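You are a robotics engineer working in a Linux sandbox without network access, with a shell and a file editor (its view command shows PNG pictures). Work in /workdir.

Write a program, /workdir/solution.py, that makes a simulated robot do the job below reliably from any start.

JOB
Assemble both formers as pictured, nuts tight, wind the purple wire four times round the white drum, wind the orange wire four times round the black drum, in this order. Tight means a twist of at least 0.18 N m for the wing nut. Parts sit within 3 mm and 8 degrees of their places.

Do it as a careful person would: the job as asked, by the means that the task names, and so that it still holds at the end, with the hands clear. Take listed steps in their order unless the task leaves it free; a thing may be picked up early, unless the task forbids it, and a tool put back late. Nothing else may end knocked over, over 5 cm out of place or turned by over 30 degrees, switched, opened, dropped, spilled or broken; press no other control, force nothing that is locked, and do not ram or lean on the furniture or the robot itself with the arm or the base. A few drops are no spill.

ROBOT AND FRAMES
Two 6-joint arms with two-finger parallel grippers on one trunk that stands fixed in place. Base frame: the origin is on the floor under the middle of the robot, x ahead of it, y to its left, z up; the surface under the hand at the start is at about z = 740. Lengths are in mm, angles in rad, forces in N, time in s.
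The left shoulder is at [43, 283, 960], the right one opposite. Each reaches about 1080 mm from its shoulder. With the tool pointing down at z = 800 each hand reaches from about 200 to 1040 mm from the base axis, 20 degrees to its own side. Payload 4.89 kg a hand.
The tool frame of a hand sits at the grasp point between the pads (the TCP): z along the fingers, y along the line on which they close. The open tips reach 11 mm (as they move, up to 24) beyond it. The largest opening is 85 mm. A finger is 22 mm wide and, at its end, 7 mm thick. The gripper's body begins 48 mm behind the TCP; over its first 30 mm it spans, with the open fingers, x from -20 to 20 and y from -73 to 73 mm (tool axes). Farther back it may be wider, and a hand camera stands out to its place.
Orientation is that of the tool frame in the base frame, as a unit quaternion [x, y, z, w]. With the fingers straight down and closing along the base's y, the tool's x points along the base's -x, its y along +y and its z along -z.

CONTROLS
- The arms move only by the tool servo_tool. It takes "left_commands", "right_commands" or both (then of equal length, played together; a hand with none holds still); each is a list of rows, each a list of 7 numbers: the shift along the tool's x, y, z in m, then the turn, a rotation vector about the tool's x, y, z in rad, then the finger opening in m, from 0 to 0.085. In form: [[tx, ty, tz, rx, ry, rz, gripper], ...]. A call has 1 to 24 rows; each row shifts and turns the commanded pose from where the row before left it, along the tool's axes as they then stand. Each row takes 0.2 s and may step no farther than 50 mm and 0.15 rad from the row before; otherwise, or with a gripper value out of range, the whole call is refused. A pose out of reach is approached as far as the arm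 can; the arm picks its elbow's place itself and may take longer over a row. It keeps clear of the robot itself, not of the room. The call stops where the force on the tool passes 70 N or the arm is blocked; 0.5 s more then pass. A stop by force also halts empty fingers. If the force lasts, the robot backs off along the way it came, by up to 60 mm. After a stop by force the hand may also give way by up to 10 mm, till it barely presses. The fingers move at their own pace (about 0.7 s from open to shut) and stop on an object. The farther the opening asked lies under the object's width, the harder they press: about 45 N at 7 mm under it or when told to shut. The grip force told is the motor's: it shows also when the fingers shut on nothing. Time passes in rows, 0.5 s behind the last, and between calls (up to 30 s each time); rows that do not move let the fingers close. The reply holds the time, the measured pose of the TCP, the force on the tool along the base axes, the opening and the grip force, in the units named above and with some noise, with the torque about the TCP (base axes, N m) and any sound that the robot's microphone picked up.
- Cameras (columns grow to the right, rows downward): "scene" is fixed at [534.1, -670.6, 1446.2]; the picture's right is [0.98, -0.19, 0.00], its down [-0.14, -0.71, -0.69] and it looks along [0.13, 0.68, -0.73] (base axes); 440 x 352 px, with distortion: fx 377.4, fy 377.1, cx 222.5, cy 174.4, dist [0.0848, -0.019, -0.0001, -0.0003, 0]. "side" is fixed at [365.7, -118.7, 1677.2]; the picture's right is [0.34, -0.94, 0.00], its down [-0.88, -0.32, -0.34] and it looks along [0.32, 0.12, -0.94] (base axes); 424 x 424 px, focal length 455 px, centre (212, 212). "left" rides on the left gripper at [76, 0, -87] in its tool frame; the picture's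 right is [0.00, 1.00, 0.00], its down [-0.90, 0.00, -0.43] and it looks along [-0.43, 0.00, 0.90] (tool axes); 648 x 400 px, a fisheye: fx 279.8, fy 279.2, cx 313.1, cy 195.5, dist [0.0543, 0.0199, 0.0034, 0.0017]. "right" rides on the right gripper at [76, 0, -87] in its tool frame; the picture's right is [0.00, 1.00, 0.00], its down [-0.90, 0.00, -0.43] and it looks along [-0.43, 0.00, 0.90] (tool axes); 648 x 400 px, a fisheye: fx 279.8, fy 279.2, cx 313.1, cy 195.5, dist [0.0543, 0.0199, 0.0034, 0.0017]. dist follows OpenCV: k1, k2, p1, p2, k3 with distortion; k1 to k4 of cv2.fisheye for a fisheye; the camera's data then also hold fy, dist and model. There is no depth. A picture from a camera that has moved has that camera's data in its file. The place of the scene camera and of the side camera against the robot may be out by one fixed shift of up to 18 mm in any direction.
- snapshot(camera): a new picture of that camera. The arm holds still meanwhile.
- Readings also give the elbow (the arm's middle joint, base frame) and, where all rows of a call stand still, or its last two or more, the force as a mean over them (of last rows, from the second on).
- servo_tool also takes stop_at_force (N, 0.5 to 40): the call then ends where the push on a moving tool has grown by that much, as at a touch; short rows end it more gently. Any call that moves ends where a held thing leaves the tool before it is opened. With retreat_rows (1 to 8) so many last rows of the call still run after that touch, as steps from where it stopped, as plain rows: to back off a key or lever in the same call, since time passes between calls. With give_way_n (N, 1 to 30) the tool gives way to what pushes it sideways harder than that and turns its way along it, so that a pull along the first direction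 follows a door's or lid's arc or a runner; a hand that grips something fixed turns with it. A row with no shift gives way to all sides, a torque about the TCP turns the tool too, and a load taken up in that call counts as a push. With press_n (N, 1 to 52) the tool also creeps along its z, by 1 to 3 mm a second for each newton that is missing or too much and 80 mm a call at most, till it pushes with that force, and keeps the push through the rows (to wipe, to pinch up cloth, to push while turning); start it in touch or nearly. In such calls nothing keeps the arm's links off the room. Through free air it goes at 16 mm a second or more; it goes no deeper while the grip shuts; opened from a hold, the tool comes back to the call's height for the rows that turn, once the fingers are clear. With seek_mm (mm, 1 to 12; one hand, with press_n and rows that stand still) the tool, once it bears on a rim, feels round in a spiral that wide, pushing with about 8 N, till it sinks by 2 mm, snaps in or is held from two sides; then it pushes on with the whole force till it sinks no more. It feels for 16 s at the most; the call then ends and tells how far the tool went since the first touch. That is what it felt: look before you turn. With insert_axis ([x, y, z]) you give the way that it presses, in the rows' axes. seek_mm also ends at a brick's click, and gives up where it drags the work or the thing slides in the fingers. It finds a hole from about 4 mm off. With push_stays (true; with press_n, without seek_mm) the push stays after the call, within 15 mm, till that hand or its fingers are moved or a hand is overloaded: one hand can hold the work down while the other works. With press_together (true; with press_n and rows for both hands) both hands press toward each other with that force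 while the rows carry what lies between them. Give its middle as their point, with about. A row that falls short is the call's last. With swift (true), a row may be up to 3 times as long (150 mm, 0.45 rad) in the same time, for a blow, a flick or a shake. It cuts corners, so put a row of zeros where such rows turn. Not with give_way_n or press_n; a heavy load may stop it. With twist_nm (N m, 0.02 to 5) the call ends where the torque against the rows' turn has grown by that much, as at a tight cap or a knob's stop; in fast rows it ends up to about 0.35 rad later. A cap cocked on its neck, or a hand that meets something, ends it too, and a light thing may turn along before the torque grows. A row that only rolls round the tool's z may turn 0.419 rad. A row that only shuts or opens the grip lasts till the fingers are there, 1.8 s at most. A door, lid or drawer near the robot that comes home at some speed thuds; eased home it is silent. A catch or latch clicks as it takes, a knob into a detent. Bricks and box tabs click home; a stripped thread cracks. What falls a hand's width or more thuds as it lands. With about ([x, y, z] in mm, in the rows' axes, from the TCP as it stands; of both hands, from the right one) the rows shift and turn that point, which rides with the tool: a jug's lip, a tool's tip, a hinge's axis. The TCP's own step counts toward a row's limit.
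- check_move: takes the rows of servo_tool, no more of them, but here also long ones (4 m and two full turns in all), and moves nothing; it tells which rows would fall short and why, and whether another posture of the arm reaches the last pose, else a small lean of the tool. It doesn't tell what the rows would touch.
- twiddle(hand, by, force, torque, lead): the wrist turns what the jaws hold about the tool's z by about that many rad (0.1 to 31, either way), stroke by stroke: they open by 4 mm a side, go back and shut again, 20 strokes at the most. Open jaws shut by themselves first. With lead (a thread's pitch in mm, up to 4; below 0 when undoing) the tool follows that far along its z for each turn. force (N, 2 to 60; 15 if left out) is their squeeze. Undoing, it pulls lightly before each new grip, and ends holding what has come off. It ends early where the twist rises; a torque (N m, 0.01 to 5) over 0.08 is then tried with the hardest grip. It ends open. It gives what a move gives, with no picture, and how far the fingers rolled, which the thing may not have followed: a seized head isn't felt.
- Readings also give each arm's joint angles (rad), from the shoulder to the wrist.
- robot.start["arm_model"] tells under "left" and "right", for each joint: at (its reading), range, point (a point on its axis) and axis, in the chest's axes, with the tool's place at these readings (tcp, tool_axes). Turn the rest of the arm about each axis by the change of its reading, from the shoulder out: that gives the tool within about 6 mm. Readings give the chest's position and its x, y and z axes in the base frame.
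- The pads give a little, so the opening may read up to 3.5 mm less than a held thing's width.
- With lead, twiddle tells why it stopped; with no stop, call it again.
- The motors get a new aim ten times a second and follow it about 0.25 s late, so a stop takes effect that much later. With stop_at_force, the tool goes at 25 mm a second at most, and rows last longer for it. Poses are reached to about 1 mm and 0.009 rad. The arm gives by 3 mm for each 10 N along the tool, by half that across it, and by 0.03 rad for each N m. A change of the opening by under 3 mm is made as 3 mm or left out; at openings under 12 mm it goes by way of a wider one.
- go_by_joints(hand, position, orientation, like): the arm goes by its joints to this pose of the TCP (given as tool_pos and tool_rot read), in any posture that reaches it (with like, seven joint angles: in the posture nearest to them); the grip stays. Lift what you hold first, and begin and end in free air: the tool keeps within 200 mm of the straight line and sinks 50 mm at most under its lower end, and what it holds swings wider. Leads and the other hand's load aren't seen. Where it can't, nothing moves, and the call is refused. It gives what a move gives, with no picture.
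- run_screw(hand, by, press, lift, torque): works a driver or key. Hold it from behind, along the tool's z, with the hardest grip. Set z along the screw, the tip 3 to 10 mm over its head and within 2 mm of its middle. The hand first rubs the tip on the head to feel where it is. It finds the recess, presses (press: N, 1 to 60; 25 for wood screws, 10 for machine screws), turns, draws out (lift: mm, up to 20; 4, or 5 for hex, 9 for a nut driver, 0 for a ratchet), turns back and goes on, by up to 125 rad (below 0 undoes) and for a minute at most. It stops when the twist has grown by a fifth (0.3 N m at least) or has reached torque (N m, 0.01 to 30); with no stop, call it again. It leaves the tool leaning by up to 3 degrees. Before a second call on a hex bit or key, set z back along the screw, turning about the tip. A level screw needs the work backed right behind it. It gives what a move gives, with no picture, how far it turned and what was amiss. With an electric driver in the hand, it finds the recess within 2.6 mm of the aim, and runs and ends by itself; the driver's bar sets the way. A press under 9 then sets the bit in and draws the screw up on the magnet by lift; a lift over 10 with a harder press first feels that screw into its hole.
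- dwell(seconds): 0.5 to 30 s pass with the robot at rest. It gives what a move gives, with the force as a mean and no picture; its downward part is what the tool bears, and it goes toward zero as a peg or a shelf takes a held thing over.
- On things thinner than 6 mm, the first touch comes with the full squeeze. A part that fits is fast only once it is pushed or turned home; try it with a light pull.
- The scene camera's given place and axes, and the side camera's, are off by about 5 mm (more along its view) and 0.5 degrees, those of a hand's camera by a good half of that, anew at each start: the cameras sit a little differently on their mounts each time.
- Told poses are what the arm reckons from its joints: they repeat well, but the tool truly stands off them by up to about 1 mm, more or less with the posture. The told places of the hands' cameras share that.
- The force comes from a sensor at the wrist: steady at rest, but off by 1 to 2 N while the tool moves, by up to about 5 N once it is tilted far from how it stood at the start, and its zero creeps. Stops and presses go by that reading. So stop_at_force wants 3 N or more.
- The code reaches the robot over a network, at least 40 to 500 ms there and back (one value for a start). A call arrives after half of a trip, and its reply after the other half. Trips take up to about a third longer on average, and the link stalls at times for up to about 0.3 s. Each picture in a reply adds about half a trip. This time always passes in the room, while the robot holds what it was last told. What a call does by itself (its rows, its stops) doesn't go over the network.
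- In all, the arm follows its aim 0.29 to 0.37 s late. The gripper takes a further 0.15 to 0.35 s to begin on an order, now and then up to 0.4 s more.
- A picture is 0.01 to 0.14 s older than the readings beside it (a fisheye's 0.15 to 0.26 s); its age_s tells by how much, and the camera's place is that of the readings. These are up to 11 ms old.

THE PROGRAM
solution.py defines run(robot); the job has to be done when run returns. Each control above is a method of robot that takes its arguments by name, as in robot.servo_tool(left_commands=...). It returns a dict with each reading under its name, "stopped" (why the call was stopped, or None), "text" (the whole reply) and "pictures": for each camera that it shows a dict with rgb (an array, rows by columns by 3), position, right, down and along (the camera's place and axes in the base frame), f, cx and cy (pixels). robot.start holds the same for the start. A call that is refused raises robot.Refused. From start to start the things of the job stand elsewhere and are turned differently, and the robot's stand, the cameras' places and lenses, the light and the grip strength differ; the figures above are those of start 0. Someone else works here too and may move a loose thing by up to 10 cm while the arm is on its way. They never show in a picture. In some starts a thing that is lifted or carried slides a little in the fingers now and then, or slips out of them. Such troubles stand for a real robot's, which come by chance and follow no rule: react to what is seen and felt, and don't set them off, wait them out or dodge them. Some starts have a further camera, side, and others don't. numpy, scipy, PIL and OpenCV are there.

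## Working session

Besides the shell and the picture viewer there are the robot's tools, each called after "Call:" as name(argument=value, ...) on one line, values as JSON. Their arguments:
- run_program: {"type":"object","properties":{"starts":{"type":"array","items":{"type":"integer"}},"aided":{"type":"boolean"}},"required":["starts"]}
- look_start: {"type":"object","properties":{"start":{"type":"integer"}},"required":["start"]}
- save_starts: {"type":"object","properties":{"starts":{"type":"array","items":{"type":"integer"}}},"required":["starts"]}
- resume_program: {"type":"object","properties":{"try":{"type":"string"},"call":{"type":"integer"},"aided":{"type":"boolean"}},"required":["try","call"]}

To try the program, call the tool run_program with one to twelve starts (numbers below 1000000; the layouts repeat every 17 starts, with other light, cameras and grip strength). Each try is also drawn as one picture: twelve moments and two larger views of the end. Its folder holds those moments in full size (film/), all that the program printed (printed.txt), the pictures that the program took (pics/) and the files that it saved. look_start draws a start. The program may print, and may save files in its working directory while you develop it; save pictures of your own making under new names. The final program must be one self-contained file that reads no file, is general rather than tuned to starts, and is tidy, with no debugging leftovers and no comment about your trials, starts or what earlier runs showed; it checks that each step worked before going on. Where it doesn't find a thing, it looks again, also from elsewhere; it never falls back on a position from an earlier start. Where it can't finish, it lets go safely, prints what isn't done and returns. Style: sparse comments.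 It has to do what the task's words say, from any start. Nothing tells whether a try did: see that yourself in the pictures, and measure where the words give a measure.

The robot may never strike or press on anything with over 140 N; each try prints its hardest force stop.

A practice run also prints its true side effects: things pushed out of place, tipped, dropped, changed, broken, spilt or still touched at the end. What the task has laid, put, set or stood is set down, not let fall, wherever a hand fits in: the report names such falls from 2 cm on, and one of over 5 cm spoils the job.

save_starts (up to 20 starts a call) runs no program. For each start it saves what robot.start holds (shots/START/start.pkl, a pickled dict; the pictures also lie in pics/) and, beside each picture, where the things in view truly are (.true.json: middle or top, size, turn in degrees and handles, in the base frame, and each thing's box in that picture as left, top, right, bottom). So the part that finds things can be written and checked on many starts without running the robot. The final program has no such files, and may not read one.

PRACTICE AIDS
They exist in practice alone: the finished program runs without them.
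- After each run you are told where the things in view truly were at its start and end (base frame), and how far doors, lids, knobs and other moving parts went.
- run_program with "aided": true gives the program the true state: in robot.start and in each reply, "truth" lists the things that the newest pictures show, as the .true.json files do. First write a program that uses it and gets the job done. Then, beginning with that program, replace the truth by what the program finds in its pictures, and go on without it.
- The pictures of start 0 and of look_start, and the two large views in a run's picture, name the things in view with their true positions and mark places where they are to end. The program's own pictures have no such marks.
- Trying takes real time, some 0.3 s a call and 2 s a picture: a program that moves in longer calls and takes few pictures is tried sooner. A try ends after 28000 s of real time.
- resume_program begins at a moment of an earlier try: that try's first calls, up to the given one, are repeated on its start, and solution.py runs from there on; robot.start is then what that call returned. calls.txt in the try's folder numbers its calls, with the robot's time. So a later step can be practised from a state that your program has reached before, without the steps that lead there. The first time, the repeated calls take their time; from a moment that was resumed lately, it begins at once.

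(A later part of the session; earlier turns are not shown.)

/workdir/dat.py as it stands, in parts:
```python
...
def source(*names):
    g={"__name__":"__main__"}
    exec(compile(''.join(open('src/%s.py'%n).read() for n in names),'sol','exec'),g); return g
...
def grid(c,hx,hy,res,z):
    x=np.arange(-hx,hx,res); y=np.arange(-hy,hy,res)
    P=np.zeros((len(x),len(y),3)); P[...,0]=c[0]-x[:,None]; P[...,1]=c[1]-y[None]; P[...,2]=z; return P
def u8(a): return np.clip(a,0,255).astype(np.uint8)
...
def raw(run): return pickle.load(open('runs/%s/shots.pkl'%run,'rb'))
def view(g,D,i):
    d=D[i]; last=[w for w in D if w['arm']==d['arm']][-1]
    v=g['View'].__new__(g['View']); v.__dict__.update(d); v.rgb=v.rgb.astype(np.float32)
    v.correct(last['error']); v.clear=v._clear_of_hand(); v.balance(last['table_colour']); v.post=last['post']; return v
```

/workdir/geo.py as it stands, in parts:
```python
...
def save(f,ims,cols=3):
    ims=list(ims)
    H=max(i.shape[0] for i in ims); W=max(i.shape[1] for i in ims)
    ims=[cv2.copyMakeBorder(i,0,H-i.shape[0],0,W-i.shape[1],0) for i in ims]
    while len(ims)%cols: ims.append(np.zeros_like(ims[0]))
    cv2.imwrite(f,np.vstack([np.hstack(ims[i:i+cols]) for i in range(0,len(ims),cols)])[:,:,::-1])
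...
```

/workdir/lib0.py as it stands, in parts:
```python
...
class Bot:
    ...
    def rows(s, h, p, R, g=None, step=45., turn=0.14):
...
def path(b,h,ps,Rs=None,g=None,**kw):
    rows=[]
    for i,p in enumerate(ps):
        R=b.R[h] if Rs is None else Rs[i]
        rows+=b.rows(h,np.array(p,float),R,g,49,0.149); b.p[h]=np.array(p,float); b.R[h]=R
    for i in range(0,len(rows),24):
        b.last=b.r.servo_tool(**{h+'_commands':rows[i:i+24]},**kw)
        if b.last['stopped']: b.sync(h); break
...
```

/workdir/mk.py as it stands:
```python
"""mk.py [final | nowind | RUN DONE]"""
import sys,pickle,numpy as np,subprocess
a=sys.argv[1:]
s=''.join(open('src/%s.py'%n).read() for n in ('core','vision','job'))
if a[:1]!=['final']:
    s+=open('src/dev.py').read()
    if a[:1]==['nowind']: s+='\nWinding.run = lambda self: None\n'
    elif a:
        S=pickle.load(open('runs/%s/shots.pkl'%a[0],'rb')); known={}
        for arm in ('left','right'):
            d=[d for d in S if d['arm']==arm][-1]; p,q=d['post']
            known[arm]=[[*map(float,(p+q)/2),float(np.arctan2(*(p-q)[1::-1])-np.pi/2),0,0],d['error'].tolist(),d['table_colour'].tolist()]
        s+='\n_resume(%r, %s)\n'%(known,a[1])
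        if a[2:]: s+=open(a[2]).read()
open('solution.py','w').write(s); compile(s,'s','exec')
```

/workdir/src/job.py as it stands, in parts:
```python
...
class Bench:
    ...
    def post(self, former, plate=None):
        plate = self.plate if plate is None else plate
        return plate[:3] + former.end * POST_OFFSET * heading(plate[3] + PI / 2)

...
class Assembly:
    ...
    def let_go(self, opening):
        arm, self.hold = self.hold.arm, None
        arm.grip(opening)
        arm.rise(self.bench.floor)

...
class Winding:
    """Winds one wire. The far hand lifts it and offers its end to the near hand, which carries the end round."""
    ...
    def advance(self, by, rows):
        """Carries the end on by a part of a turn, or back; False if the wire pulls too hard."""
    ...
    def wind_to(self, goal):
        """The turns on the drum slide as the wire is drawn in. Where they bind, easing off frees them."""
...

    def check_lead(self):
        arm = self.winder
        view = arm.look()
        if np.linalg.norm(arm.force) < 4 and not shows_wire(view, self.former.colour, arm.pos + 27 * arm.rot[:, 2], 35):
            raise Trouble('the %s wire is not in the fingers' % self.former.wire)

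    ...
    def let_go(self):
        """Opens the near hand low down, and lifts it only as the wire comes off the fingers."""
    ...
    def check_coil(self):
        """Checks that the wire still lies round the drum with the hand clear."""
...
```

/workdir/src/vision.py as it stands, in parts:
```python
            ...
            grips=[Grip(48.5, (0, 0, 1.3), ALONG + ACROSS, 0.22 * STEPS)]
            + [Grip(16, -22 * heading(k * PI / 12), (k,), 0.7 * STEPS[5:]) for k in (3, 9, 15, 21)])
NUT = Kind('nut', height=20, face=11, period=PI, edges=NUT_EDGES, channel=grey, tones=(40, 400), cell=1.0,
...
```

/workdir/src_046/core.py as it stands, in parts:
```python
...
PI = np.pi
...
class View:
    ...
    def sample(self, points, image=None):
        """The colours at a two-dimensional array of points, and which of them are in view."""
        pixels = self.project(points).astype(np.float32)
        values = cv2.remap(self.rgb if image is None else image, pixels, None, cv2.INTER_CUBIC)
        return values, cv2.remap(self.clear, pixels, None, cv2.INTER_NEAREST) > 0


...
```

```bash
cd /workdir; grep -v "picture\|dwell" runs/047_start110/log.txt | awk '/mount\(nut, large/{exit} {print}' | grep -v "scan(\|> best_grasp\|> choose" | cut -c1-190 | head -150
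```

```text
   0.0 > mount(star, small)
   0.0   > fetch(star, small)
   0.0       > search()
 281.2          #1 r servo6  -> [ 974.2 -229.9  889.3] gap 68.5 F [ 0.1 -0.7 -0.1] tz 0.03  
 283.1          #2 r servo5  -> [ 906.4 -126.  1004.3] gap 85.1 F [-0.6 -0.3  0.4] tz 0.00  
 286.0          #5 r servo5  -> [ 726.9  -85.9 1005.4] gap 85.1 F [-0.5  0.7 -0.4] tz 0.00  
 289.0          #8 r servo5  -> [ 726.7 -275.5 1005.6] gap 85.1 F [ 0.2  0.6 -0.3] tz 0.00  
 292.1          #11 r servo6  -> [ 944.1 -280.8 1004.8] gap 85.1 F [-0.4  0.6  0.1] tz 0.00  
 295.8          #14 r servo9  -> [818.6  30.9 945.9] gap 85.1 F [-0.8  0.2  0. ] tz -0.01  
 300.9          #17 r servo15  -> [ 430.9 -430.1 1020.2] gap 85.1 F [-0.6  0.9 -0.9] tz -0.01  
 304.2          #18 l servo13  -> [ 904.2  171.7 1003.9] gap 85.1 F [-0.5 -0.8  0.8] tz 0.03  
 307.1          #21 l servo5  -> [ 726.1  135.1 1005.4] gap 85.1 F [ 0.1 -0.8  0. ] tz 0.01  
 309.9          #24 l servo5  -> [ 727.1  324.5 1006.1] gap 85.1 F [-0.2 -1.   0.2] tz -0.01  
 313.2          #27 l servo6  -> [ 944.5  327.7 1004.1] gap 85.1 F [-0.6 -0.8  0.3] tz 0.04  
 317.8          #30 l servo9  -> [816.3  20.1 945.4] gap 85.1 F [-0.2 -0.5  0.3] tz 0.00  
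 318.8         < scan = [star[1053.06 -225.56  739.45    0.38], nut[674.95  34.97 739.45   0.3 ], nut[949.98 -55.95 739.45   2.8 ]]
 318.8     < choose = star[1053.06 -225.56  739.45    0.38]
 318.8     > take(star[1053.06 -225.56  739.45    0.38], small)
 318.8       < best_grasp = G(right [1021.7  -211.91  767.02] yaw -0.41 lean [ 0.48 -0.21] open 36 direct False)
 336.9          #33 l servo14  -> [ 431.4  430.1 1019.7] gap 85.1 F [-0.3 -1.4  0.5] tz 0.00  
 340.8          #34 r servo16  -> [1021.9 -215.   887.7] gap 85.1 F [-1.1  1.8  1.2] tz -0.06  
 341.7          #35 r servo1  -> [1021.8 -212.5  889.3] gap 85.1 F [-0.8  1.3  0.3] tz -0.04  
 341.7       > look_closely(right, star[1053.06 -225.56  739.45    0.38])
 342.8         < scan = [star[1052.93 -225.02  739.45    0.38]]
 342.8       < look_closely = True
 342.8       < best_grasp = G(right [1021.54 -211.45  767.02] yaw -0.41 lean [ 0.48 -0.21] open 36 direct False)
 344.9          #38 r servo1  -> [1021.6 -211.2  889.6] gap 35.9 F [-0.7  1.2  0.5] tz -0.03  
 350.6          #39 r servo22 {'stop_at_force': 5} -> [1022.  -210.9  766.5] gap 35.9 F [0.1 1.5 0.9] tz -0.06  
 352.1          #40 r servo1  -> [1021.9 -211.   766.4] gap 20.0 F [-0.4  1.3  0.6] tz -0.04  
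 353.4          #41 r servo1  -> [1021.9 -211.   766.4] gap 35.5 F [-0.6  1.4  0.5] tz -0.04  
 353.4     ! take: Trouble('the star was not gripped well')
 353.4   ! fetch: Trouble('the star was not gripped well')
 353.4   > recover(small)
 357.2          #44 r servo5  -> [1021.  -210.7  889.6] gap 35.5 F [-0.8  1.9 -0.3] tz -0.08  
 357.2   > fetch(star, small)
 357.2     < choose = star[1052.93 -225.02  739.45    0.38]
 357.2     > take(star[1052.93 -225.02  739.45    0.38], small)
 357.2       < best_grasp = G(right [1021.54 -211.45  767.02] yaw -0.41 lean [ 0.48 -0.21] open 36 direct False)
 359.0          #45 r servo1  -> [1021.7 -211.8  889.6] gap 84.7 F [-0.6  2.1  0.1] tz -0.10  
 359.0       > look_closely(right, star[1052.93 -225.02  739.45    0.38])
 360.1         < scan = [star[1053.03 -225.33  739.45    0.38]]
 360.1       < look_closely = True
 360.1       < best_grasp = G(right [1021.56 -211.94  767.02] yaw -0.40 lean [ 0.48 -0.21] open 36 direct False)
 362.2          #48 r servo1  -> [1021.5 -212.   889.2] gap 35.9 F [-0.8  2.1  0.5] tz -0.09  
 367.9          #49 r servo22 {'stop_at_force': 5} -> [1020.7 -211.9  767.2] gap 35.9 F [-0.7  1.1  1.3] tz -0.02  
 369.4          #50 r servo1  -> [1020.7 -211.9  767.4] gap 19.2 F [-0.7  1.   1.6] tz -0.02  
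 369.4     < take = G(right [1021.56 -211.94  767.02] yaw -0.40 lean [ 0.48 -0.21] open 36 direct False)
 369.4     > set_down(right)
 369.4       > best_stand([[802.28  24.34 747.45], [788.28  16.34 747.45], [782.28   8.34 747.45], [772.28   8.34 747.45], [662.28  24.34 739.45]], arr(12,)0.0005249936463112004, 33.20)
 369.4       < best_stand = [[802.28  24.34 747.45], 1.05]
 369.4       > carry([768.55  14.97 797.4 ], 0.26, [0.51 0.14])
 371.0          #51 r servo16  -> [ 941.  -140.9  811.9] gap 10.0 F [0.7 0.6 0.1] tz -0.01 stopped in row 5 (right hand): the held thing left the tool; the comma 
 371.0       ! carry: Trouble('what the right hand held slipped out')
 371.0     ! set_down: Trouble('what the right hand held slipped out')
 371.0   ! fetch: Trouble('what the right hand held slipped out')
 371.0   > recover(small)
 374.7          #54 r servo4  -> [ 940.4 -140.5  889.1] gap 10.0 F [-0.6  0.9 -0.2] tz -0.03  
 374.7   > fetch(star, small)
 374.7       > search()
 376.6          #55 r servo5  -> [ 905.2 -129.1 1003.8] gap 85.1 F [-0.5  0.3  0.2] tz 0.01  
 379.5          #58 r servo5  -> [ 725.4  -87.3 1005.5] gap 85.1 F [-0.3  0.3  0.3] tz 0.01  
 382.3          #61 r servo5  -> [ 726.6 -277.9 1005.5] gap 85.1 F [-0.8  0.3 -0.4] tz 0.00  
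 386.3          #64 r servo6  -> [ 943.6 -283.8 1005.8] gap 85.1 F [-0.3  0.2  0.3] tz 0.00  
 390.7          #67 r servo8  -> [817.5  20.1 947.2] gap 85.1 F [-0.6  0.5  0.1] tz -0.01  
 396.5          #70 r servo15  -> [ 431.7 -431.1 1018.7] gap 85.1 F [-0.6  0.3 -0.5] tz -0.01  
 400.1          #71 l servo13  -> [ 904.5  176.1 1003.9] gap 85.1 F [-1.  -1.2  0.6] tz 0.04  
 403.9          #74 l servo5  -> [ 726.1  136.5 1004.7] gap 85.1 F [ 0.2 -0.4  0.8] tz -0.01  
 406.7          #77 l servo5  -> [ 726.2  326.8 1006.1] gap 85.1 F [ 0.  -1.2  0.4] tz 0.00  
 409.8          #80 l servo6  -> [ 943.4  329.6 1005. ] gap 85.1 F [-0.5 -1.3  0.1] tz 0.05  
 414.2          #83 l servo8  -> [818.5  30.  945.7] gap 85.1 F [ 0.2 -0.4  0.5] tz 0.01  
 415.3         < scan = [star[1025.15 -195.6   739.45    0.48], nut[674.9   35.   739.45   0.3 ], nut[949.91 -55.88 739.45   2.8 ]]
 415.3     < choose = star[1025.15 -195.6   739.45    0.48]
 415.3     > take(star[1025.15 -195.6   739.45    0.48], small)
 415.3       < best_grasp = G(right [ 996.2  -186.51  767.08] yaw -0.30 lean [ 0.33 -0.1 ] open 36 direct False)
 434.0          #86 l servo14  -> [ 430.7  430.6 1020.8] gap 85.1 F [ 0.4 -1.3  0.3] tz 0.00  
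 437.9          #87 r servo15  -> [ 995.5 -183.5  888.7] gap 85.1 F [-0.5  1.   0.4] tz -0.02  
 438.8          #88 r servo1  -> [ 996.1 -187.1  890.4] gap 85.1 F [-0.7  1.7  0.4] tz -0.05  
 438.8       > look_closely(right, star[1025.15 -195.6   739.45    0.48])
 439.8         < scan = [star[1025.49 -195.56  739.45    0.48]]
 439.8       < look_closely = True
 439.8       < best_grasp = G(right [ 996.51 -186.56  767.08] yaw -0.30 lean [ 0.33 -0.1 ] open 36 direct False)
 442.1          #91 r servo1  -> [ 996.5 -186.1  889.8] gap 35.5 F [-1.   1.4  0.4] tz -0.03  
 447.7          #92 r servo22 {'stop_at_force': 5} -> [ 995.9 -186.1  766.4] gap 35.5 F [-0.2  1.   0.4] tz -0.02  
 449.1          #93 r servo1  -> [ 995.9 -186.1  766.5] gap 20.7 F [-0.1  1.   0.4] tz -0.01  
 450.6          #94 r servo1  -> [ 995.9 -186.2  766.4] gap 35.1 F [-0.4  0.9  0.2] tz 0.00  
 450.6     ! take: Trouble('the star was not gripped well')
 450.6   ! fetch: Trouble('the star was not gripped well')
 450.6   > recover(small)
 454.4          #97 r servo5  -> [ 996.3 -186.3  889.3] gap 35.1 F [-0.8  1.  -0.5] tz -0.03  
 454.4   > fetch(star, small)
 454.4     < choose = star[1025.49 -195.56  739.45    0.48]
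 454.4     > take(star[1025.49 -195.56  739.45    0.48], small)
 454.4       < best_grasp = G(right [ 996.51 -186.56  767.08] yaw -0.30 lean [ 0.33 -0.1 ] open 36 direct False)
 456.2          #98 r servo1  -> [ 996.3 -186.2  889.5] gap 85.1 F [-0.3  0.6  0.2] tz -0.01  
 456.2       > look_closely(right, star[1025.49 -195.56  739.45    0.48])
 457.4         < scan = [star[1025.29 -196.29  739.45    0.49]]
 457.4       < look_closely = True
 457.4       < best_grasp = G(right [ 996.25 -187.47  767.08] yaw -0.29 lean [ 0.33 -0.1 ] open 36 direct False)
 459.4          #101 r servo1  -> [ 996.5 -187.2  889.9] gap 35.5 F [-0.3  0.8  0.2] tz -0.01  
 465.0          #102 r servo22 {'stop_at_force': 5} -> [ 996.2 -187.4  766.4] gap 35.5 F [-0.8  1.2  0.7] tz -0.02  
 466.5          #103 r servo1  -> [ 996.2 -187.4  766.4] gap 21.1 F [-0.6  1.1  1.3] tz -0.02  
 468.2          #104 r servo1  -> [ 996.2 -187.4  766.4] gap 35.5 F [-0.6  1.2  1.2] tz -0.03  
 468.2     ! take: Trouble('the star was not gripped well')
 468.2   ! fetch: Trouble('the star was not gripped well')
 468.2   > recover(small)
 472.1          #107 r servo5  -> [ 996.  -187.1  889.1] gap 35.9 F [-0.3  0.8  0. ] tz -0.03  
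 472.1   > fetch(star, small)
 472.1       > search()
 474.2          #108 r servo7  -> [ 905.3 -123.3 1003.9] gap 85.1 F [ 0.  -0.1  0. ] tz 0.01  
 477.1          #111 r servo5  -> [ 725.5  -84.3 1005.8] gap 85.1 F [ 0.1  0.6 -0.6] tz -0.01  
 480.1          #114 r servo5  -> [ 726.1 -273.  1004.9] gap 85.1 F [ 0.   0.8 -0.1] tz -0.01  
 483.2          #117 r servo6  -> [ 944.  -279.5 1004.2] gap 85.1 F [0.1 0.6 0.3] tz 0.00  
 487.8          #120 r servo9  -> [811.4  37.9 946.8] gap 85.1 F [-0.1  0.4  0.1] tz 0.00  
 493.6          #123 r servo15  -> [ 431.8 -430.3 1019.3] gap 85.1 F [-0.4  0.2 -0.4] tz 0.00  
 496.9          #124 l servo13  -> [ 903.4  169.5 1006.6] gap 85.1 F [-0.1 -1.1  0.4] tz 0.03  
 497.8          #125 l servo1  -> [ 905.7  171.2 1003.6] gap 85.1 F [-0.7 -1.3  0.4] tz 0.05  
 500.9          #128 l servo5  -> [ 724.9  132.4 1004.6] gap 85.1 F [ 0.1 -1.   0.5] tz 0.01  
 504.7          #131 l servo5  -> [ 726.4  321.3 1006.2] gap 85.1 F [-0.3 -1.1  0.5] tz 0.01  
 507.8          #134 l servo6  -> [ 944.2  324.5 1002.8] gap 85.1 F [-0.9 -1.2  0.4] tz 0.03  
 512.4          #137 l servo9  -> [812.4  12.3 946.3] gap 85.1 F [-0.3 -0.5  0.4] tz 0.00  
 513.4         < scan = [star[1024.94 -197.23  739.45    0.5 ], nut[675.02  34.99 739.45   0.3 ], nut[950.09 -56.01 739.45   2.79]]
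 513.4     < choose = star[1024.94 -197.23  739.45    0.5 ]
 513.4     > take(star[1024.94 -197.23  739.45    0.5 ], small)
 513.4       < best_grasp = G(right [ 988.82 -186.52  766.15] yaw -0.29 lean [ 0.67 -0.2 ] open 36 direct False)
 527.2          #140 l servo14  -> [ 429.9  430.3 1018. ] gap 85.1 F [ 0.2 -1.   0.2] tz 0.00  
 530.9          #141 r servo15  -> [ 988.7 -187.5  889.8] gap 85.1 F [-0.4  1.7  0.9] tz -0.09  
 530.9       > look_closely(right, star[1024.94 -197.23  739.45    0.5 ])
 532.0         < scan = [star[1025.31 -196.77  739.45    0.5 ]]
 532.0       < look_closely = True
 532.0       < best_grasp = G(right [ 989.18 -186.11  766.15] yaw -0.29 lean [ 0.67 -0.2 ] open 36 direct False)
 534.0          #144 r servo1  -> [ 989.5 -186.1  889. ] gap 35.5 F [-0.4  1.6  1.1] tz -0.08  
 539.6          #145 r servo22 {'stop_at_force': 5} -> [ 989.7 -185.6  766.4] gap 35.5 F [-0.5  1.3  0.8] tz -0.04  
 541.0          #146 r servo1  -> [ 989.7 -185.8  766.3] gap 19.2 F [-0.7  1.1  0.9] tz -0.02  
 541.0     < take = G(right [ 989.18 -186.11  766.15] yaw -0.29 lean [ 0.67 -0.2 ] open 36 direct False)
 541.0     > set_down(right)
 541.0       > best_stand([[802.28  24.34 747.45], [788.28  16.34 747.45], [782.28   8.34 747.45], [772.28   8.34 747.45], [662.28  24.34 739.45]], arr(12,)0.0005249936463112004, 33.20)
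 541.0       < best_stand = [[802.28  24.34 747.45], 1.05]
 541.0       > carry([766.18  15.11 796.3 ], 0.26, [0.68 0.18])
 545.0          #147 r servo16  -> [767.3  14.8 798.3] gap 19.2 F [ 1.6 -0.1  1.8] tz 0.13  
 545.9          #148 r servo1  -> [766.6  15.7 796.4] gap 19.2 F [ 0.8 -0.1  1.6] tz 0.11  
 547.4          #149 r servo4 {'stop_at_force': 5.0} -> [765.9  15.7 782.4] gap 19.2 F [ 1.1 -0.5  1.8] tz 0.15  
 549.4          #150 r servo11 {'stop_at_force': 3.0} -> [765.7  15.1 774.5] gap 19.2 F [ 1.3 -0.8  2.4] tz 0.19 stopped in row 7 (right hand): the force on the tool changed by as muc 
 549.4       > let_go(33.20)
 550.7          #151 r servo1  -> [765.7  15.1 774.5] gap 33.3 F [ 1.  -0.7  1.7] tz 0.18  
 552.5          #152 r servo5  -> [765.9  15.1 889.2] gap 33.3 F [ 0.9 -0.4  1.1] tz 0.13  
 552.5     < choose = star[802.28  24.34 747.45   1.05]
 552.5     > take(star[802.28  24.34 747.45   1.05], small)
 552.5       < best_grasp = G(right [802.28  24.34 769.72] yaw 1.05 lean [0. 0.] open 68 direct True)
 555.0          #153 r servo8  -> [801.7  24.3 889.5] gap 85.1 F [-0.4  0.  -0.1] tz -0.01  
 555.0       > look_closely(right, star[802.28  24.34 747.45   1.05])
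```

View /workdir/runs/047_start110/film.png

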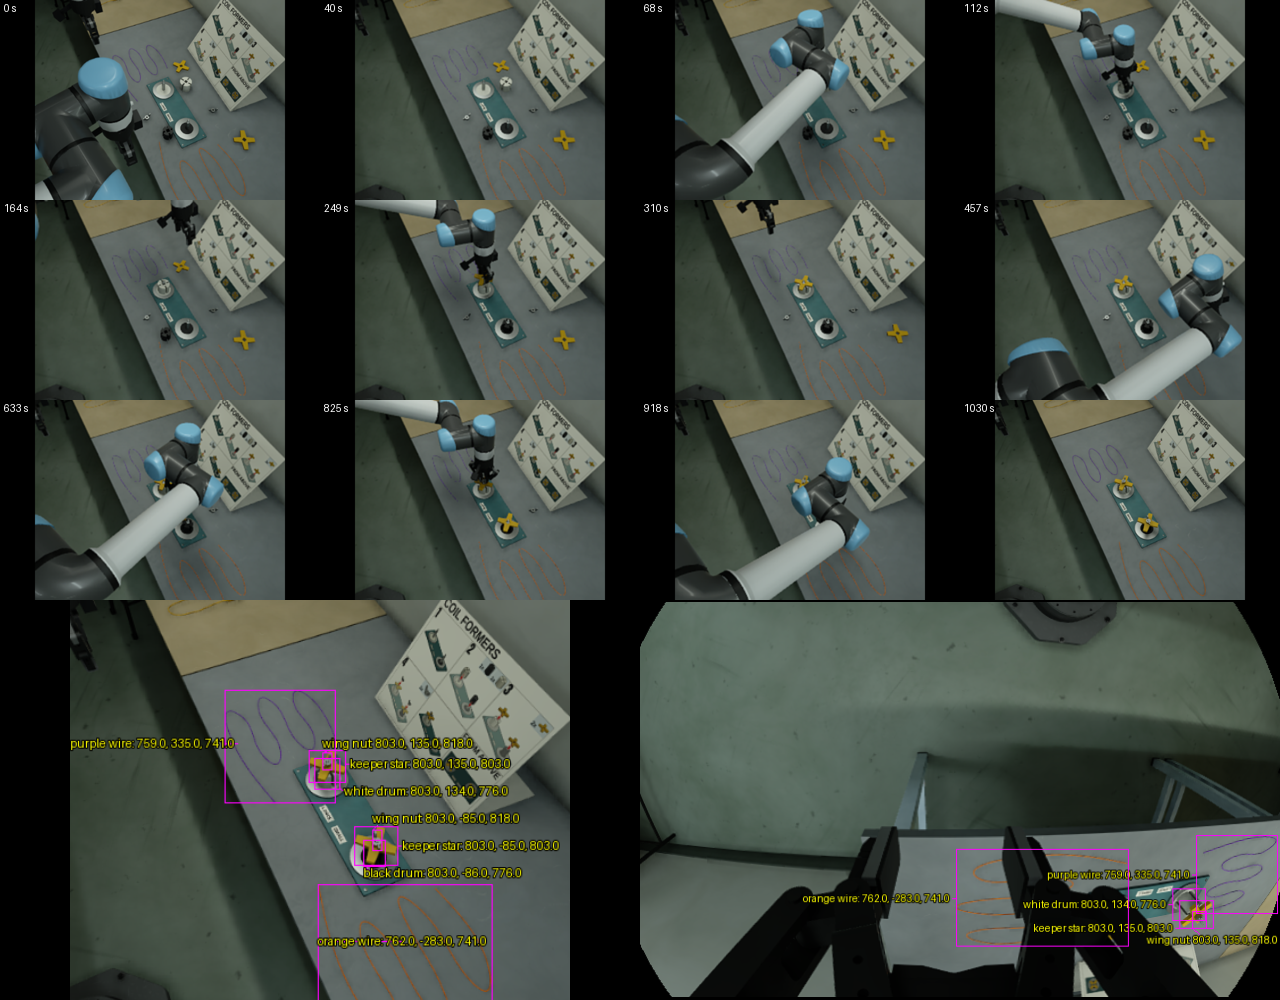

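```bash
cd /workdir && sed -i 's/Grip(16, -22 \* heading/Grip(20, -26 * heading/' src/vision.py && grep -n "Grip(20" src/vision.py && cat > x114.py <<'E'
def _go(self):
    if self.former.wire == 'purple':
        return
    arm = self.winder
    self.lean = np.zeros(2); self.turn = 3.08 + 14 / 16 ; self.snags = [3.9]
    arm.opening = 0.0
    print('angle', (-(np.arctan2(*(arm.pos - self.post)[1::-1]) - PI) / 2 / PI) % 1, 'lean', arm.lean)
    self.advance(-3 / 16, 6)
    try:
        self.wind_to(self.former.turns)
    finally:
        print(np.round(self.snags, 2))
        self.let_go()
    self.check_coil()
Winding.run = _go
E
python mk.py 046_start114 6 x114.py; sed -n '520,524p' runs/046_start114/calls.txt; python - <<'E'
import numpy as np
print((-(np.arctan2(-208.3+185,723.2-802)-np.pi)/2/np.pi)%1)
E
```

```text
287:            + [Grip(20, -26 * heading(k * PI / 12), (k,), 0.7 * STEPS[5:]) for k in (3, 9, 15, 21)])
520 1173.5 s servo_tool
521 1176.0 s servo_tool
522 1178.7 s servo_tool
523 1180.1 s servo_tool
524 1181.3 s servo_tool
0.9542439645973179
```

Call:
resume_program(try="046_start114", call=522)

```text
start 114: the program ran to its end; ended at 1453 s after 101 calls; force stops 0; side effects: none; picture: runs/048_start114/film.png
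truly, at the start (base frame, mm): white drum middle [943.0, -32.0, 762.0], turned -24.0 degrees; keeper star middle [937.0, 215.0, 744.0], turned 170.0 degrees; black drum middle [883.0, 75.0, 762.0], turned -163.0 degrees; keeper star middle [928.0, -227.0, 744.0], turned -46.0 degrees; wing nut middle [700.0, -11.0, 750.0], turned -51.0 degrees; wing nut middle [684.0, -100.0, 750.0], turned -70.0 degrees; purple wire middle [759.0, 235.0, 741.0]; orange wire middle [762.0, -383.0, 741.0]
truly, at the end (base frame, mm): white drum middle [803.0, 34.0, 776.0], turned 0.0 degrees; keeper star middle [803.0, 34.0, 803.0], turned -180.0 degrees; black drum middle [803.0, -185.0, 776.0], turned 179.0 degrees; keeper star middle [802.0, -185.0, 803.0], turned -91.0 degrees; wing nut middle [803.0, 35.0, 818.0], turned 36.0 degrees; wing nut middle [803.0, -185.0, 818.0], turned 73.0 degrees; purple wire middle [815.0, 98.0, 755.0]; orange wire middle [808.0, -254.0, 750.0]
angle 0.9562644967872173 lean [ 0.03 -0.  ]
[3.9  3.96 4.02 4.02 4.02 4.02 4.02 4.02 4.02 4.02 4.08 4.08 4.08 4.08 4.08 4.08 4.08 4.08 4.08 4.08 4.08 4.08 4.14 4.08]
Stopped: the orange wire does not slide round the drum
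Not done: winding the orange wire
ended at 1453 s
```

```bash
cd /workdir; grep "#" runs/048_start114/log.txt | cut -c1-120 | awk '{$1=$1};1' | head -100; ls runs/048_start114/film
```

```text
1182.1 #1 r servo12 -> [ 792.3 -272.5 806.4] gap 0.0 F [ 0.4 0.4 -0.9] tz -0.02
1184.7 #2 r servo8 -> [ 758.6 -261.2 808.9] gap 0.0 F [ 1.3 0.3 -0.6] tz 0.00
1187.3 #3 r servo8 -> [ 733.6 -237.2 809.1] gap 0.0 F [ 9. 2.9 -1.8] tz -0.02
1190.0 #4 r servo8 -> [ 721.8 -207.4 810.7] gap 0.0 F [22.9 -0.6 -3.8] tz -0.07
1193.4 #5 r servo12 -> [ 793.6 -271.5 806.4] gap 0.0 F [ 0.9 0.3 -0.8] tz 0.01
1196.0 #6 r servo8 -> [ 758.8 -259.8 809.4] gap 0.0 F [ 1.2 0.3 -0.7] tz -0.01
1198.6 #7 r servo8 -> [ 732.4 -236.6 808.3] gap 0.0 F [ 5.2 1.5 -1.5] tz -0.02
1201.4 #8 r servo8 -> [ 720.2 -206.1 810. ] gap 0.0 F [16.7 -0.5 -3. ] tz -0.03
1204.0 #9 r servo8 -> [ 721.1 -175.1 809.6] gap 0.0 F [ 27.6 -11.8 -4.4] tz -0.08
1207.4 #10 r servo12 -> [ 794.1 -270.4 807.3] gap 0.0 F [ 0.9 1.1 -0.9] tz 0.02
1210.0 #11 r servo8 -> [ 759.7 -259.5 808.7] gap 0.0 F [ 1.4 0.3 -0.7] tz 0.02
1212.6 #12 r servo8 -> [ 732.4 -236. 809.1] gap 0.0 F [ 2. -0.1 -0.6] tz 0.01
1215.2 #13 r servo8 -> [ 720.4 -205.1 810.6] gap 0.0 F [15.3 -1.1 -3. ] tz -0.04
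1217.9 #14 r servo8 -> [ 721.8 -173.7 809.6] gap 0.0 F [ 25.1 -11.1 -4.5] tz -0.05
1220.1 #15 r servo6 -> [ 733.5 -236.3 807.8] gap 0.0 F [ 0.8 0.5 -1. ] tz 0.02
1222.8 #16 r servo8 -> [ 719.5 -205. 809.5] gap 0.0 F [ 8.9 -0.2 -1.6] tz -0.01
1225.4 #17 r servo8 -> [ 720.9 -173.2 809.5] gap 0.0 F [22.2 -9.5 -3.9] tz -0.03
1228.9 #18 r servo12 -> [ 761.7 -258.8 807.8] gap 0.0 F [ 1.2 0.5 -0.8] tz -0.01
1231.5 #19 r servo8 -> [ 734.3 -236.1 808.8] gap 0.0 F [ 0.9 -0.1 -0.5] tz 0.03
1234.1 #20 r servo8 -> [ 718.5 -203.8 809.6] gap 0.0 F [ 5.2 -0.5 -1.8] tz 0.00
1236.8 #21 r servo8 -> [ 720.2 -171.2 810.1] gap 0.0 F [18.4 -8.3 -3.6] tz -0.02
1240.2 #22 r servo12 -> [ 796.9 -269.4 807.4] gap 0.0 F [ 1.4 -0.1 -0.7] tz 0.02
1242.8 #23 r servo8 -> [ 763. -258.3 808.9] gap 0.0 F [ 1.5 -0.3 -0.6] tz 0.01
1245.6 #24 r servo8 -> [ 735. -234.6 809.2] gap 0.0 F [ 1.7 0.3 -1. ] tz 0.01
1248.5 #25 r servo8 -> [ 722.3 -203.8 809.7] gap 0.0 F [14.7 -1. -3.4] tz 0.00
1251.2 #26 r servo8 -> [ 724.1 -173.4 808.9] gap 0.0 F [ 29.1 -12.5 -5.9] tz 0.00
1253.4 #27 r servo6 -> [ 736.3 -235. 809.2] gap 0.0 F [ 0.8 0.2 -0.6] tz 0.00
1256.1 #28 r servo8 -> [ 722.2 -203.5 809. ] gap 0.0 F [11.6 -1. -2.9] tz -0.01
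1258.7 #29 r servo8 -> [ 724.2 -172.2 809.5] gap 0.0 F [ 26.1 -11.6 -6.1] tz 0.01
1262.2 #30 r servo12 -> [ 764.3 -257.4 808.2] gap 0.0 F [ 0.7 0.1 -0.7] tz 0.01
1264.8 #31 r servo8 -> [ 736.5 -234.4 809.5] gap 0.0 F [ 1.3 -0.4 -0.7] tz 0.02
1267.4 #32 r servo8 -> [ 722.7 -202.8 808.7] gap 0.0 F [ 9.8 -0.6 -2.1] tz 0.01
1270.0 #33 r servo8 -> [ 724.6 -171.6 810.2] gap 0.0 F [ 24.4 -10.8 -5.5] tz 0.03
1273.5 #34 r servo12 -> [ 799.8 -267.1 808.1] gap 0.0 F [ 1.1 0.3 -0.4] tz -0.01
1276.2 #35 r servo8 -> [ 764.9 -256.4 808.3] gap 0.0 F [ 1.3 -0.1 -0.8] tz 0.02
1278.8 #36 r servo8 -> [ 737.4 -233.5 808.9] gap 0.0 F [ 1.5 -0.2 -1.2] tz 0.01
1281.5 #37 r servo8 -> [ 722.2 -201.3 808.9] gap 0.0 F [ 5.1 -0.3 -1.3] tz 0.00
1284.1 #38 r servo8 -> [ 723.6 -169.9 809.8] gap 0.0 F [17.6 -8.1 -3.8] tz 0.04
1286.3 #39 r servo6 -> [ 738.5 -233.7 809.2] gap 0.0 F [ 0.7 0.4 -0.6] tz 0.02
1288.9 #40 r servo8 -> [ 721.5 -201.6 808.7] gap 0.0 F [ 1.7 -0.2 -1. ] tz 0.00
1291.6 #41 r servo8 -> [ 723.5 -169.6 809.9] gap 0.0 F [14. -6.4 -3.4] tz 0.03
1294.3 #42 r servo8 -> [ 736.6 -141.5 808.4] gap 0.0 F [ 22.5 -23.2 -5.3] tz 0.08
1297.8 #43 r servo12 -> [ 739.5 -233. 809.4] gap 0.0 F [ 0.9 0.2 -0.5] tz -0.01
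1300.4 #44 r servo8 -> [ 722.3 -201.6 809.3] gap 0.0 F [ 1.2 -0.7 -0.8] tz 0.01
1303.1 #45 r servo8 -> [ 722.2 -168. 809.4] gap 0.0 F [ 9.6 -4.3 -2.6] tz 0.03
1305.7 #46 r servo8 -> [ 736.2 -139.8 808.7] gap 0.0 F [ 20.3 -21.2 -4.5] tz 0.09
1309.3 #47 r servo12 -> [ 768.3 -255.7 809.6] gap 0.0 F [ 1. 0. -0.4] tz -0.01
1312.0 #48 r servo8 -> [ 741.1 -232.9 809.6] gap 0.0 F [ 1.3 -0.5 -0.4] tz 0.00
1314.6 #49 r servo8 -> [ 725. -201.6 808.8] gap 0.0 F [ 2.9 -0.1 -0.7] tz 0.00
1317.3 #50 r servo8 -> [ 725.5 -169.2 810. ] gap 0.0 F [15.4 -7.3 -3.5] tz 0.04
1319.9 #51 r servo8 -> [ 738.3 -141.4 808.3] gap 0.0 F [ 23.2 -24.5 -5.3] tz 0.10
1322.1 #52 r servo6 -> [ 724.5 -201.5 810.5] gap 0.0 F [ 0.3 0.5 -0.4] tz 0.02
1324.7 #53 r servo8 -> [ 724. -168.3 808.9] gap 0.0 F [ 9.9 -4.8 -2. ] tz 0.02
1327.4 #54 r servo8 -> [ 737.6 -139.3 809.4] gap 0.0 F [ 18.6 -19.9 -4.8] tz 0.09
1330.8 #55 r servo12 -> [ 742.4 -232.9 809.1] gap 0.0 F [ 1.2 0. -0.2] tz 0.02
1333.4 #56 r servo8 -> [ 725.4 -201.5 810. ] gap 0.0 F [ 1. 0.1 -0.4] tz 0.00
1336.0 #57 r servo8 -> [ 724.6 -166.9 808.6] gap 0.0 F [ 7.3 -3.1 -1. ] tz 0.02
1338.6 #58 r servo8 -> [ 738.4 -139.1 809.1] gap 0.0 F [ 17.6 -18.6 -4. ] tz 0.11
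1342.0 #59 r servo12 -> [ 771.4 -255.2 808.9] gap 0.0 F [0.3 0.3 0. ] tz 0.02
1344.6 #60 r servo8 -> [ 743.4 -232.8 809.6] gap 0.0 F [ 1.4 0.3 -0.7] tz 0.02
1347.3 #61 r servo8 -> [ 728.8 -201.3 809.1] gap 0.0 F [ 8.2 -0.4 -1.8] tz 0.05
1350.0 #62 r servo8 -> [ 728. -168. 808.8] gap 0.0 F [14.8 -6.6 -2.7] tz 0.07
1352.5 #63 r servo8 -> [ 741.5 -141.7 809.5] gap 0.0 F [ 23.8 -25.4 -5.1] tz 0.16
1354.9 #64 r servo6 -> [ 727.4 -201. 809.9] gap 0.0 F [ 1.1 0.7 -1. ] tz -0.01
1357.5 #65 r servo8 -> [ 725.4 -166.4 809.4] gap 0.0 F [ 6.7 -3.1 -1.6] tz 0.03
1360.1 #66 r servo8 -> [ 739.6 -138.1 809.5] gap 0.0 F [ 16.1 -18.1 -2.6] tz 0.12
1363.5 #67 r servo12 -> [ 745.4 -232.8 808.9] gap 0.0 F [ 1.2 0.3 -0.7] tz 0.01
1366.1 #68 r servo8 -> [ 728.2 -200.5 809.4] gap 0.0 F [ 1.3 -0.1 -0.9] tz 0.01
1368.7 #69 r servo8 -> [ 727.9 -167.7 808.8] gap 0.0 F [11.5 -4.9 -2. ] tz 0.07
1371.4 #70 r servo8 -> [ 741.3 -138.3 809.7] gap 0.0 F [ 17.1 -18.9 -4. ] tz 0.14
1374.8 #71 r servo12 -> [ 774.7 -255. 809.2] gap 0.0 F [ 1. 0.7 -0.6] tz 0.01
1377.7 #72 r servo8 -> [ 746.7 -232.3 808.5] gap 0.0 F [ 1.1 -0.2 -0.9] tz 0.02
1380.3 #73 r servo8 -> [ 730.5 -200.2 809.6] gap 0.0 F [ 5.8 0.2 -1.4] tz 0.03
1382.9 #74 r servo8 -> [ 730.1 -167.6 809.2] gap 0.0 F [13. -5.5 -2. ] tz 0.07
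1385.7 #75 r servo8 -> [ 744.4 -140.3 809.5] gap 0.0 F [ 22.1 -25.1 -4.5] tz 0.14
1388.0 #76 r servo6 -> [ 730.1 -201. 809.6] gap 0.0 F [ 1.4 0.7 -1. ] tz 0.00
1390.7 #77 r servo8 -> [ 726.9 -165.5 808.9] gap 0.0 F [ 2.9 -0.9 -1.1] tz 0.01
1393.3 #78 r servo8 -> [ 741.3 -136.8 810.5] gap 0.0 F [ 13.6 -14.7 -3.4] tz 0.09
1396.7 #79 r servo12 -> [ 748.4 -232.2 808.2] gap 0.0 F [ 0.8 0.6 -0.8] tz 0.00
1399.3 #80 r servo8 -> [ 731.4 -200.6 809.5] gap 0.0 F [ 1.6 0.2 -0.5] tz 0.03
1401.9 #81 r servo8 -> [ 730.7 -167. 809.6] gap 0.0 F [ 9.9 -4.3 -2.6] tz 0.05
1404.5 #82 r servo8 -> [ 742.9 -137.7 809.2] gap 0.0 F [ 16.5 -18.3 -3.3] tz 0.12
1408.0 #83 r servo12 -> [ 777.3 -254.3 809.1] gap 0.0 F [ 0.8 0.8 -0.8] tz 0.01
1410.6 #84 r servo8 -> [ 749.1 -231.6 808.7] gap 0.0 F [ 1.1 0.2 -0.7] tz 0.00
1413.3 #85 r servo8 -> [ 731.8 -199.7 809.7] gap 0.0 F [ 1.4 0.2 -0.7] tz 0.00
1415.9 #86 r servo8 -> [ 729.1 -164.7 809. ] gap 0.0 F [ 2. -0.2 -1.2] tz 0.02
1418.5 #87 r servo8 -> [ 743. -136.2 809. ] gap 0.0 F [ 13.6 -15.1 -3.7] tz 0.11
1420.8 #88 r servo6 -> [ 733. -200.5 810.3] gap 0.0 F [ 0.8 0.4 -0.9] tz 0.02
1423.4 #89 r servo8 -> [ 729.9 -164.5 809.2] gap 0.0 F [ 0.9 -0.1 -0.8] tz 0.00
1426.0 #90 r servo8 -> [ 742.7 -134.6 809. ] gap 0.0 F [ 9.9 -11.6 -2.8] tz 0.08
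1428.7 #91 r servo8 -> [ 766.8 -116.3 807.9] gap 0.0 F [ 9.4 -30.9 -4.3] tz 0.17
1432.0 #92 r servo12 -> [ 733.5 -200.3 812.4] gap 0.0 F [ 1.5 1. -0.9] tz 0.02
1434.7 #93 r servo8 -> [ 732.4 -166.4 809.1] gap 0.0 F [ 6.2 -2.9 -1.3] tz 0.05
1437.3 #94 r servo8 -> [ 745.5 -137. 809. ] gap 0.0 F [ 12.8 -15.7 -3.9] tz 0.08
1438.5 #95 r servo1 -> [ 742.1 -131.9 792.5] gap 0.0 F [ 5. -4.1 -0.3] tz 0.05
1439.8 #96 r servo1 -> [ 743.8 -135.3 791.1] gap 0.0 F [ 0.9 1.1 -0.8] tz 0.01
1441.5 #97 r servo1 -> [ 743.8 -135.3 791.1] gap 14.0 F [ 0.8 0.9 -0.8] tz 0.03
1442.7 #98 r servo1 -> [ 743.8 -135.3 791.2] gap 14.0 F [ 0.8 0.6 -0.3] tz 0.03
1448.5 #99 r servo24 {'stop_at_force': 4} -> [ 745.4 -136.3 908.9] gap 14.0 F [ 0.9 0.4 -1.2] tz 0.01
1450.0 #100 r servo2 {'stop_at_force': 4} -> [ 745.6 -136.5 918.3] gap 14.0 F [ 1.3 0.4 -0.9] tz 0.02
00_0s.png
01_45s.png
02_79s.png
03_154s.png
04_223s.png
05_349s.png
06_490s.png
07_719s.png
08_840s.png
09_1038s.png
10_1215s.png
11_1453s.png
```

View /workdir/runs/048_start114/film.png

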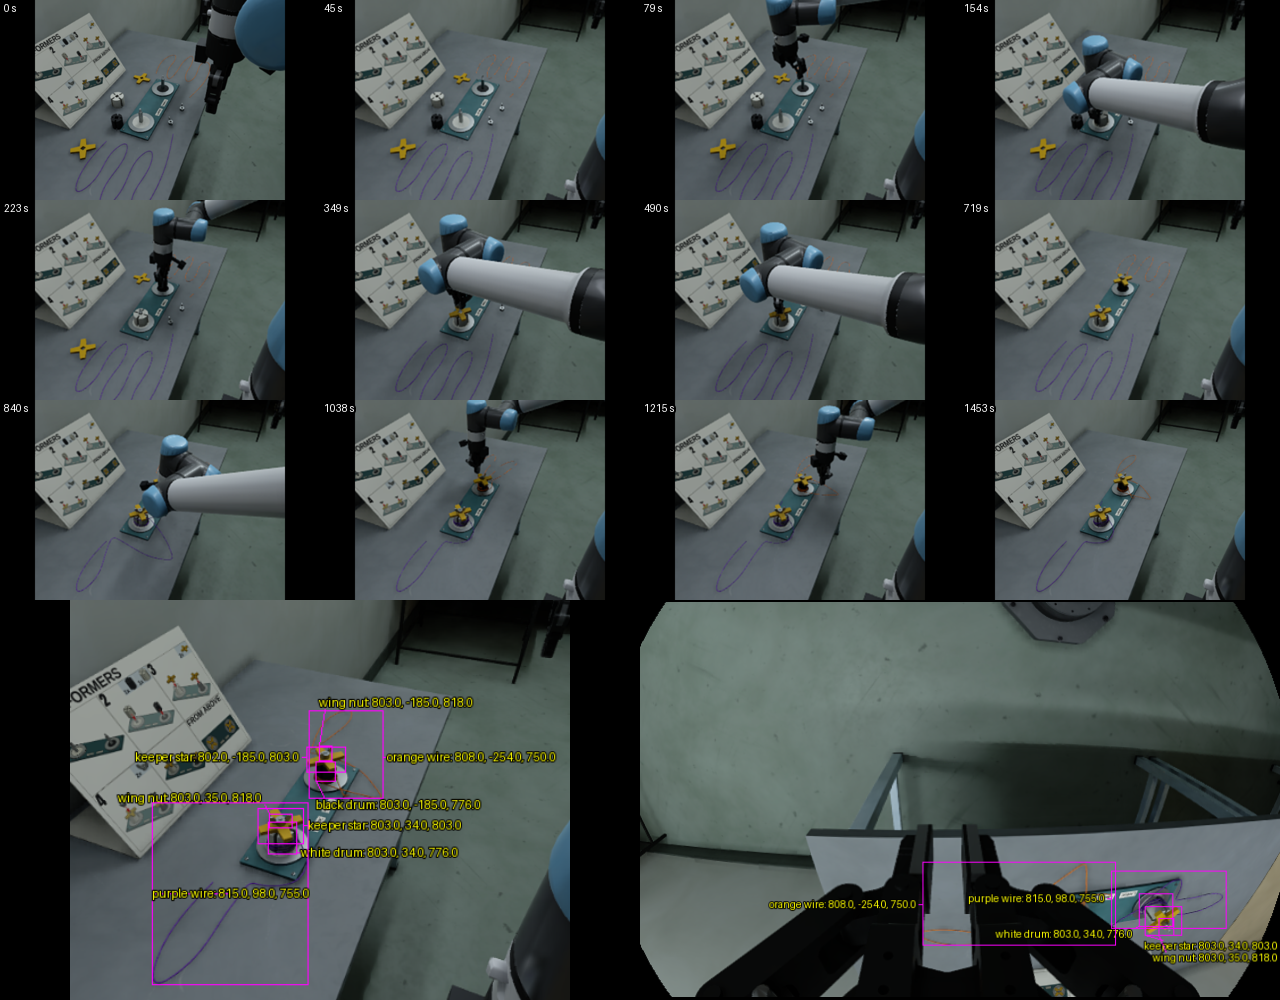

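```bash
cd /workdir && cat > t46.py <<'E'
from dat import *
import sys,os
from PIL import Image
g=source('core','vision','job')
which=sys.argv[1]; rows=[]
for run in sys.argv[2:]:
    run=os.path.basename(glob.glob('runs/'+run+'*')[0]); D=raw(run)
    arm='right' if which=='o' else 'left'
    I=[i for i,d in enumerate(D) if d['arm']==arm and (d['tag'].endswith('check_lead') or d['tag'].endswith('top'))]
    ims=[]
    for i in I:
        v=view(g,D,i); post=v.post[which=='o']
        P=grid(post[:2]+[0,-40 if which=='o' else 40],150,150,1.0,744); val,ok=v.sample(P)
        im=u8(val*(0.3+0.7*ok[...,None])*1.2).copy(); cv2.putText(im,'%s:%d'%(run[9:],i),(4,16),0,0.5,(255,255,0),1); ims.append(im)
    while len(ims)<4: ims.append(0*ims[0])
    rows.append(np.vstack(ims[:4]))
Image.fromarray(np.hstack(rows)).save('v/a.png')
E
python t46.py o 046_start111 046_start113 046_start114 046_start117 046_start118 044_start70
```

```text
(no output)
```

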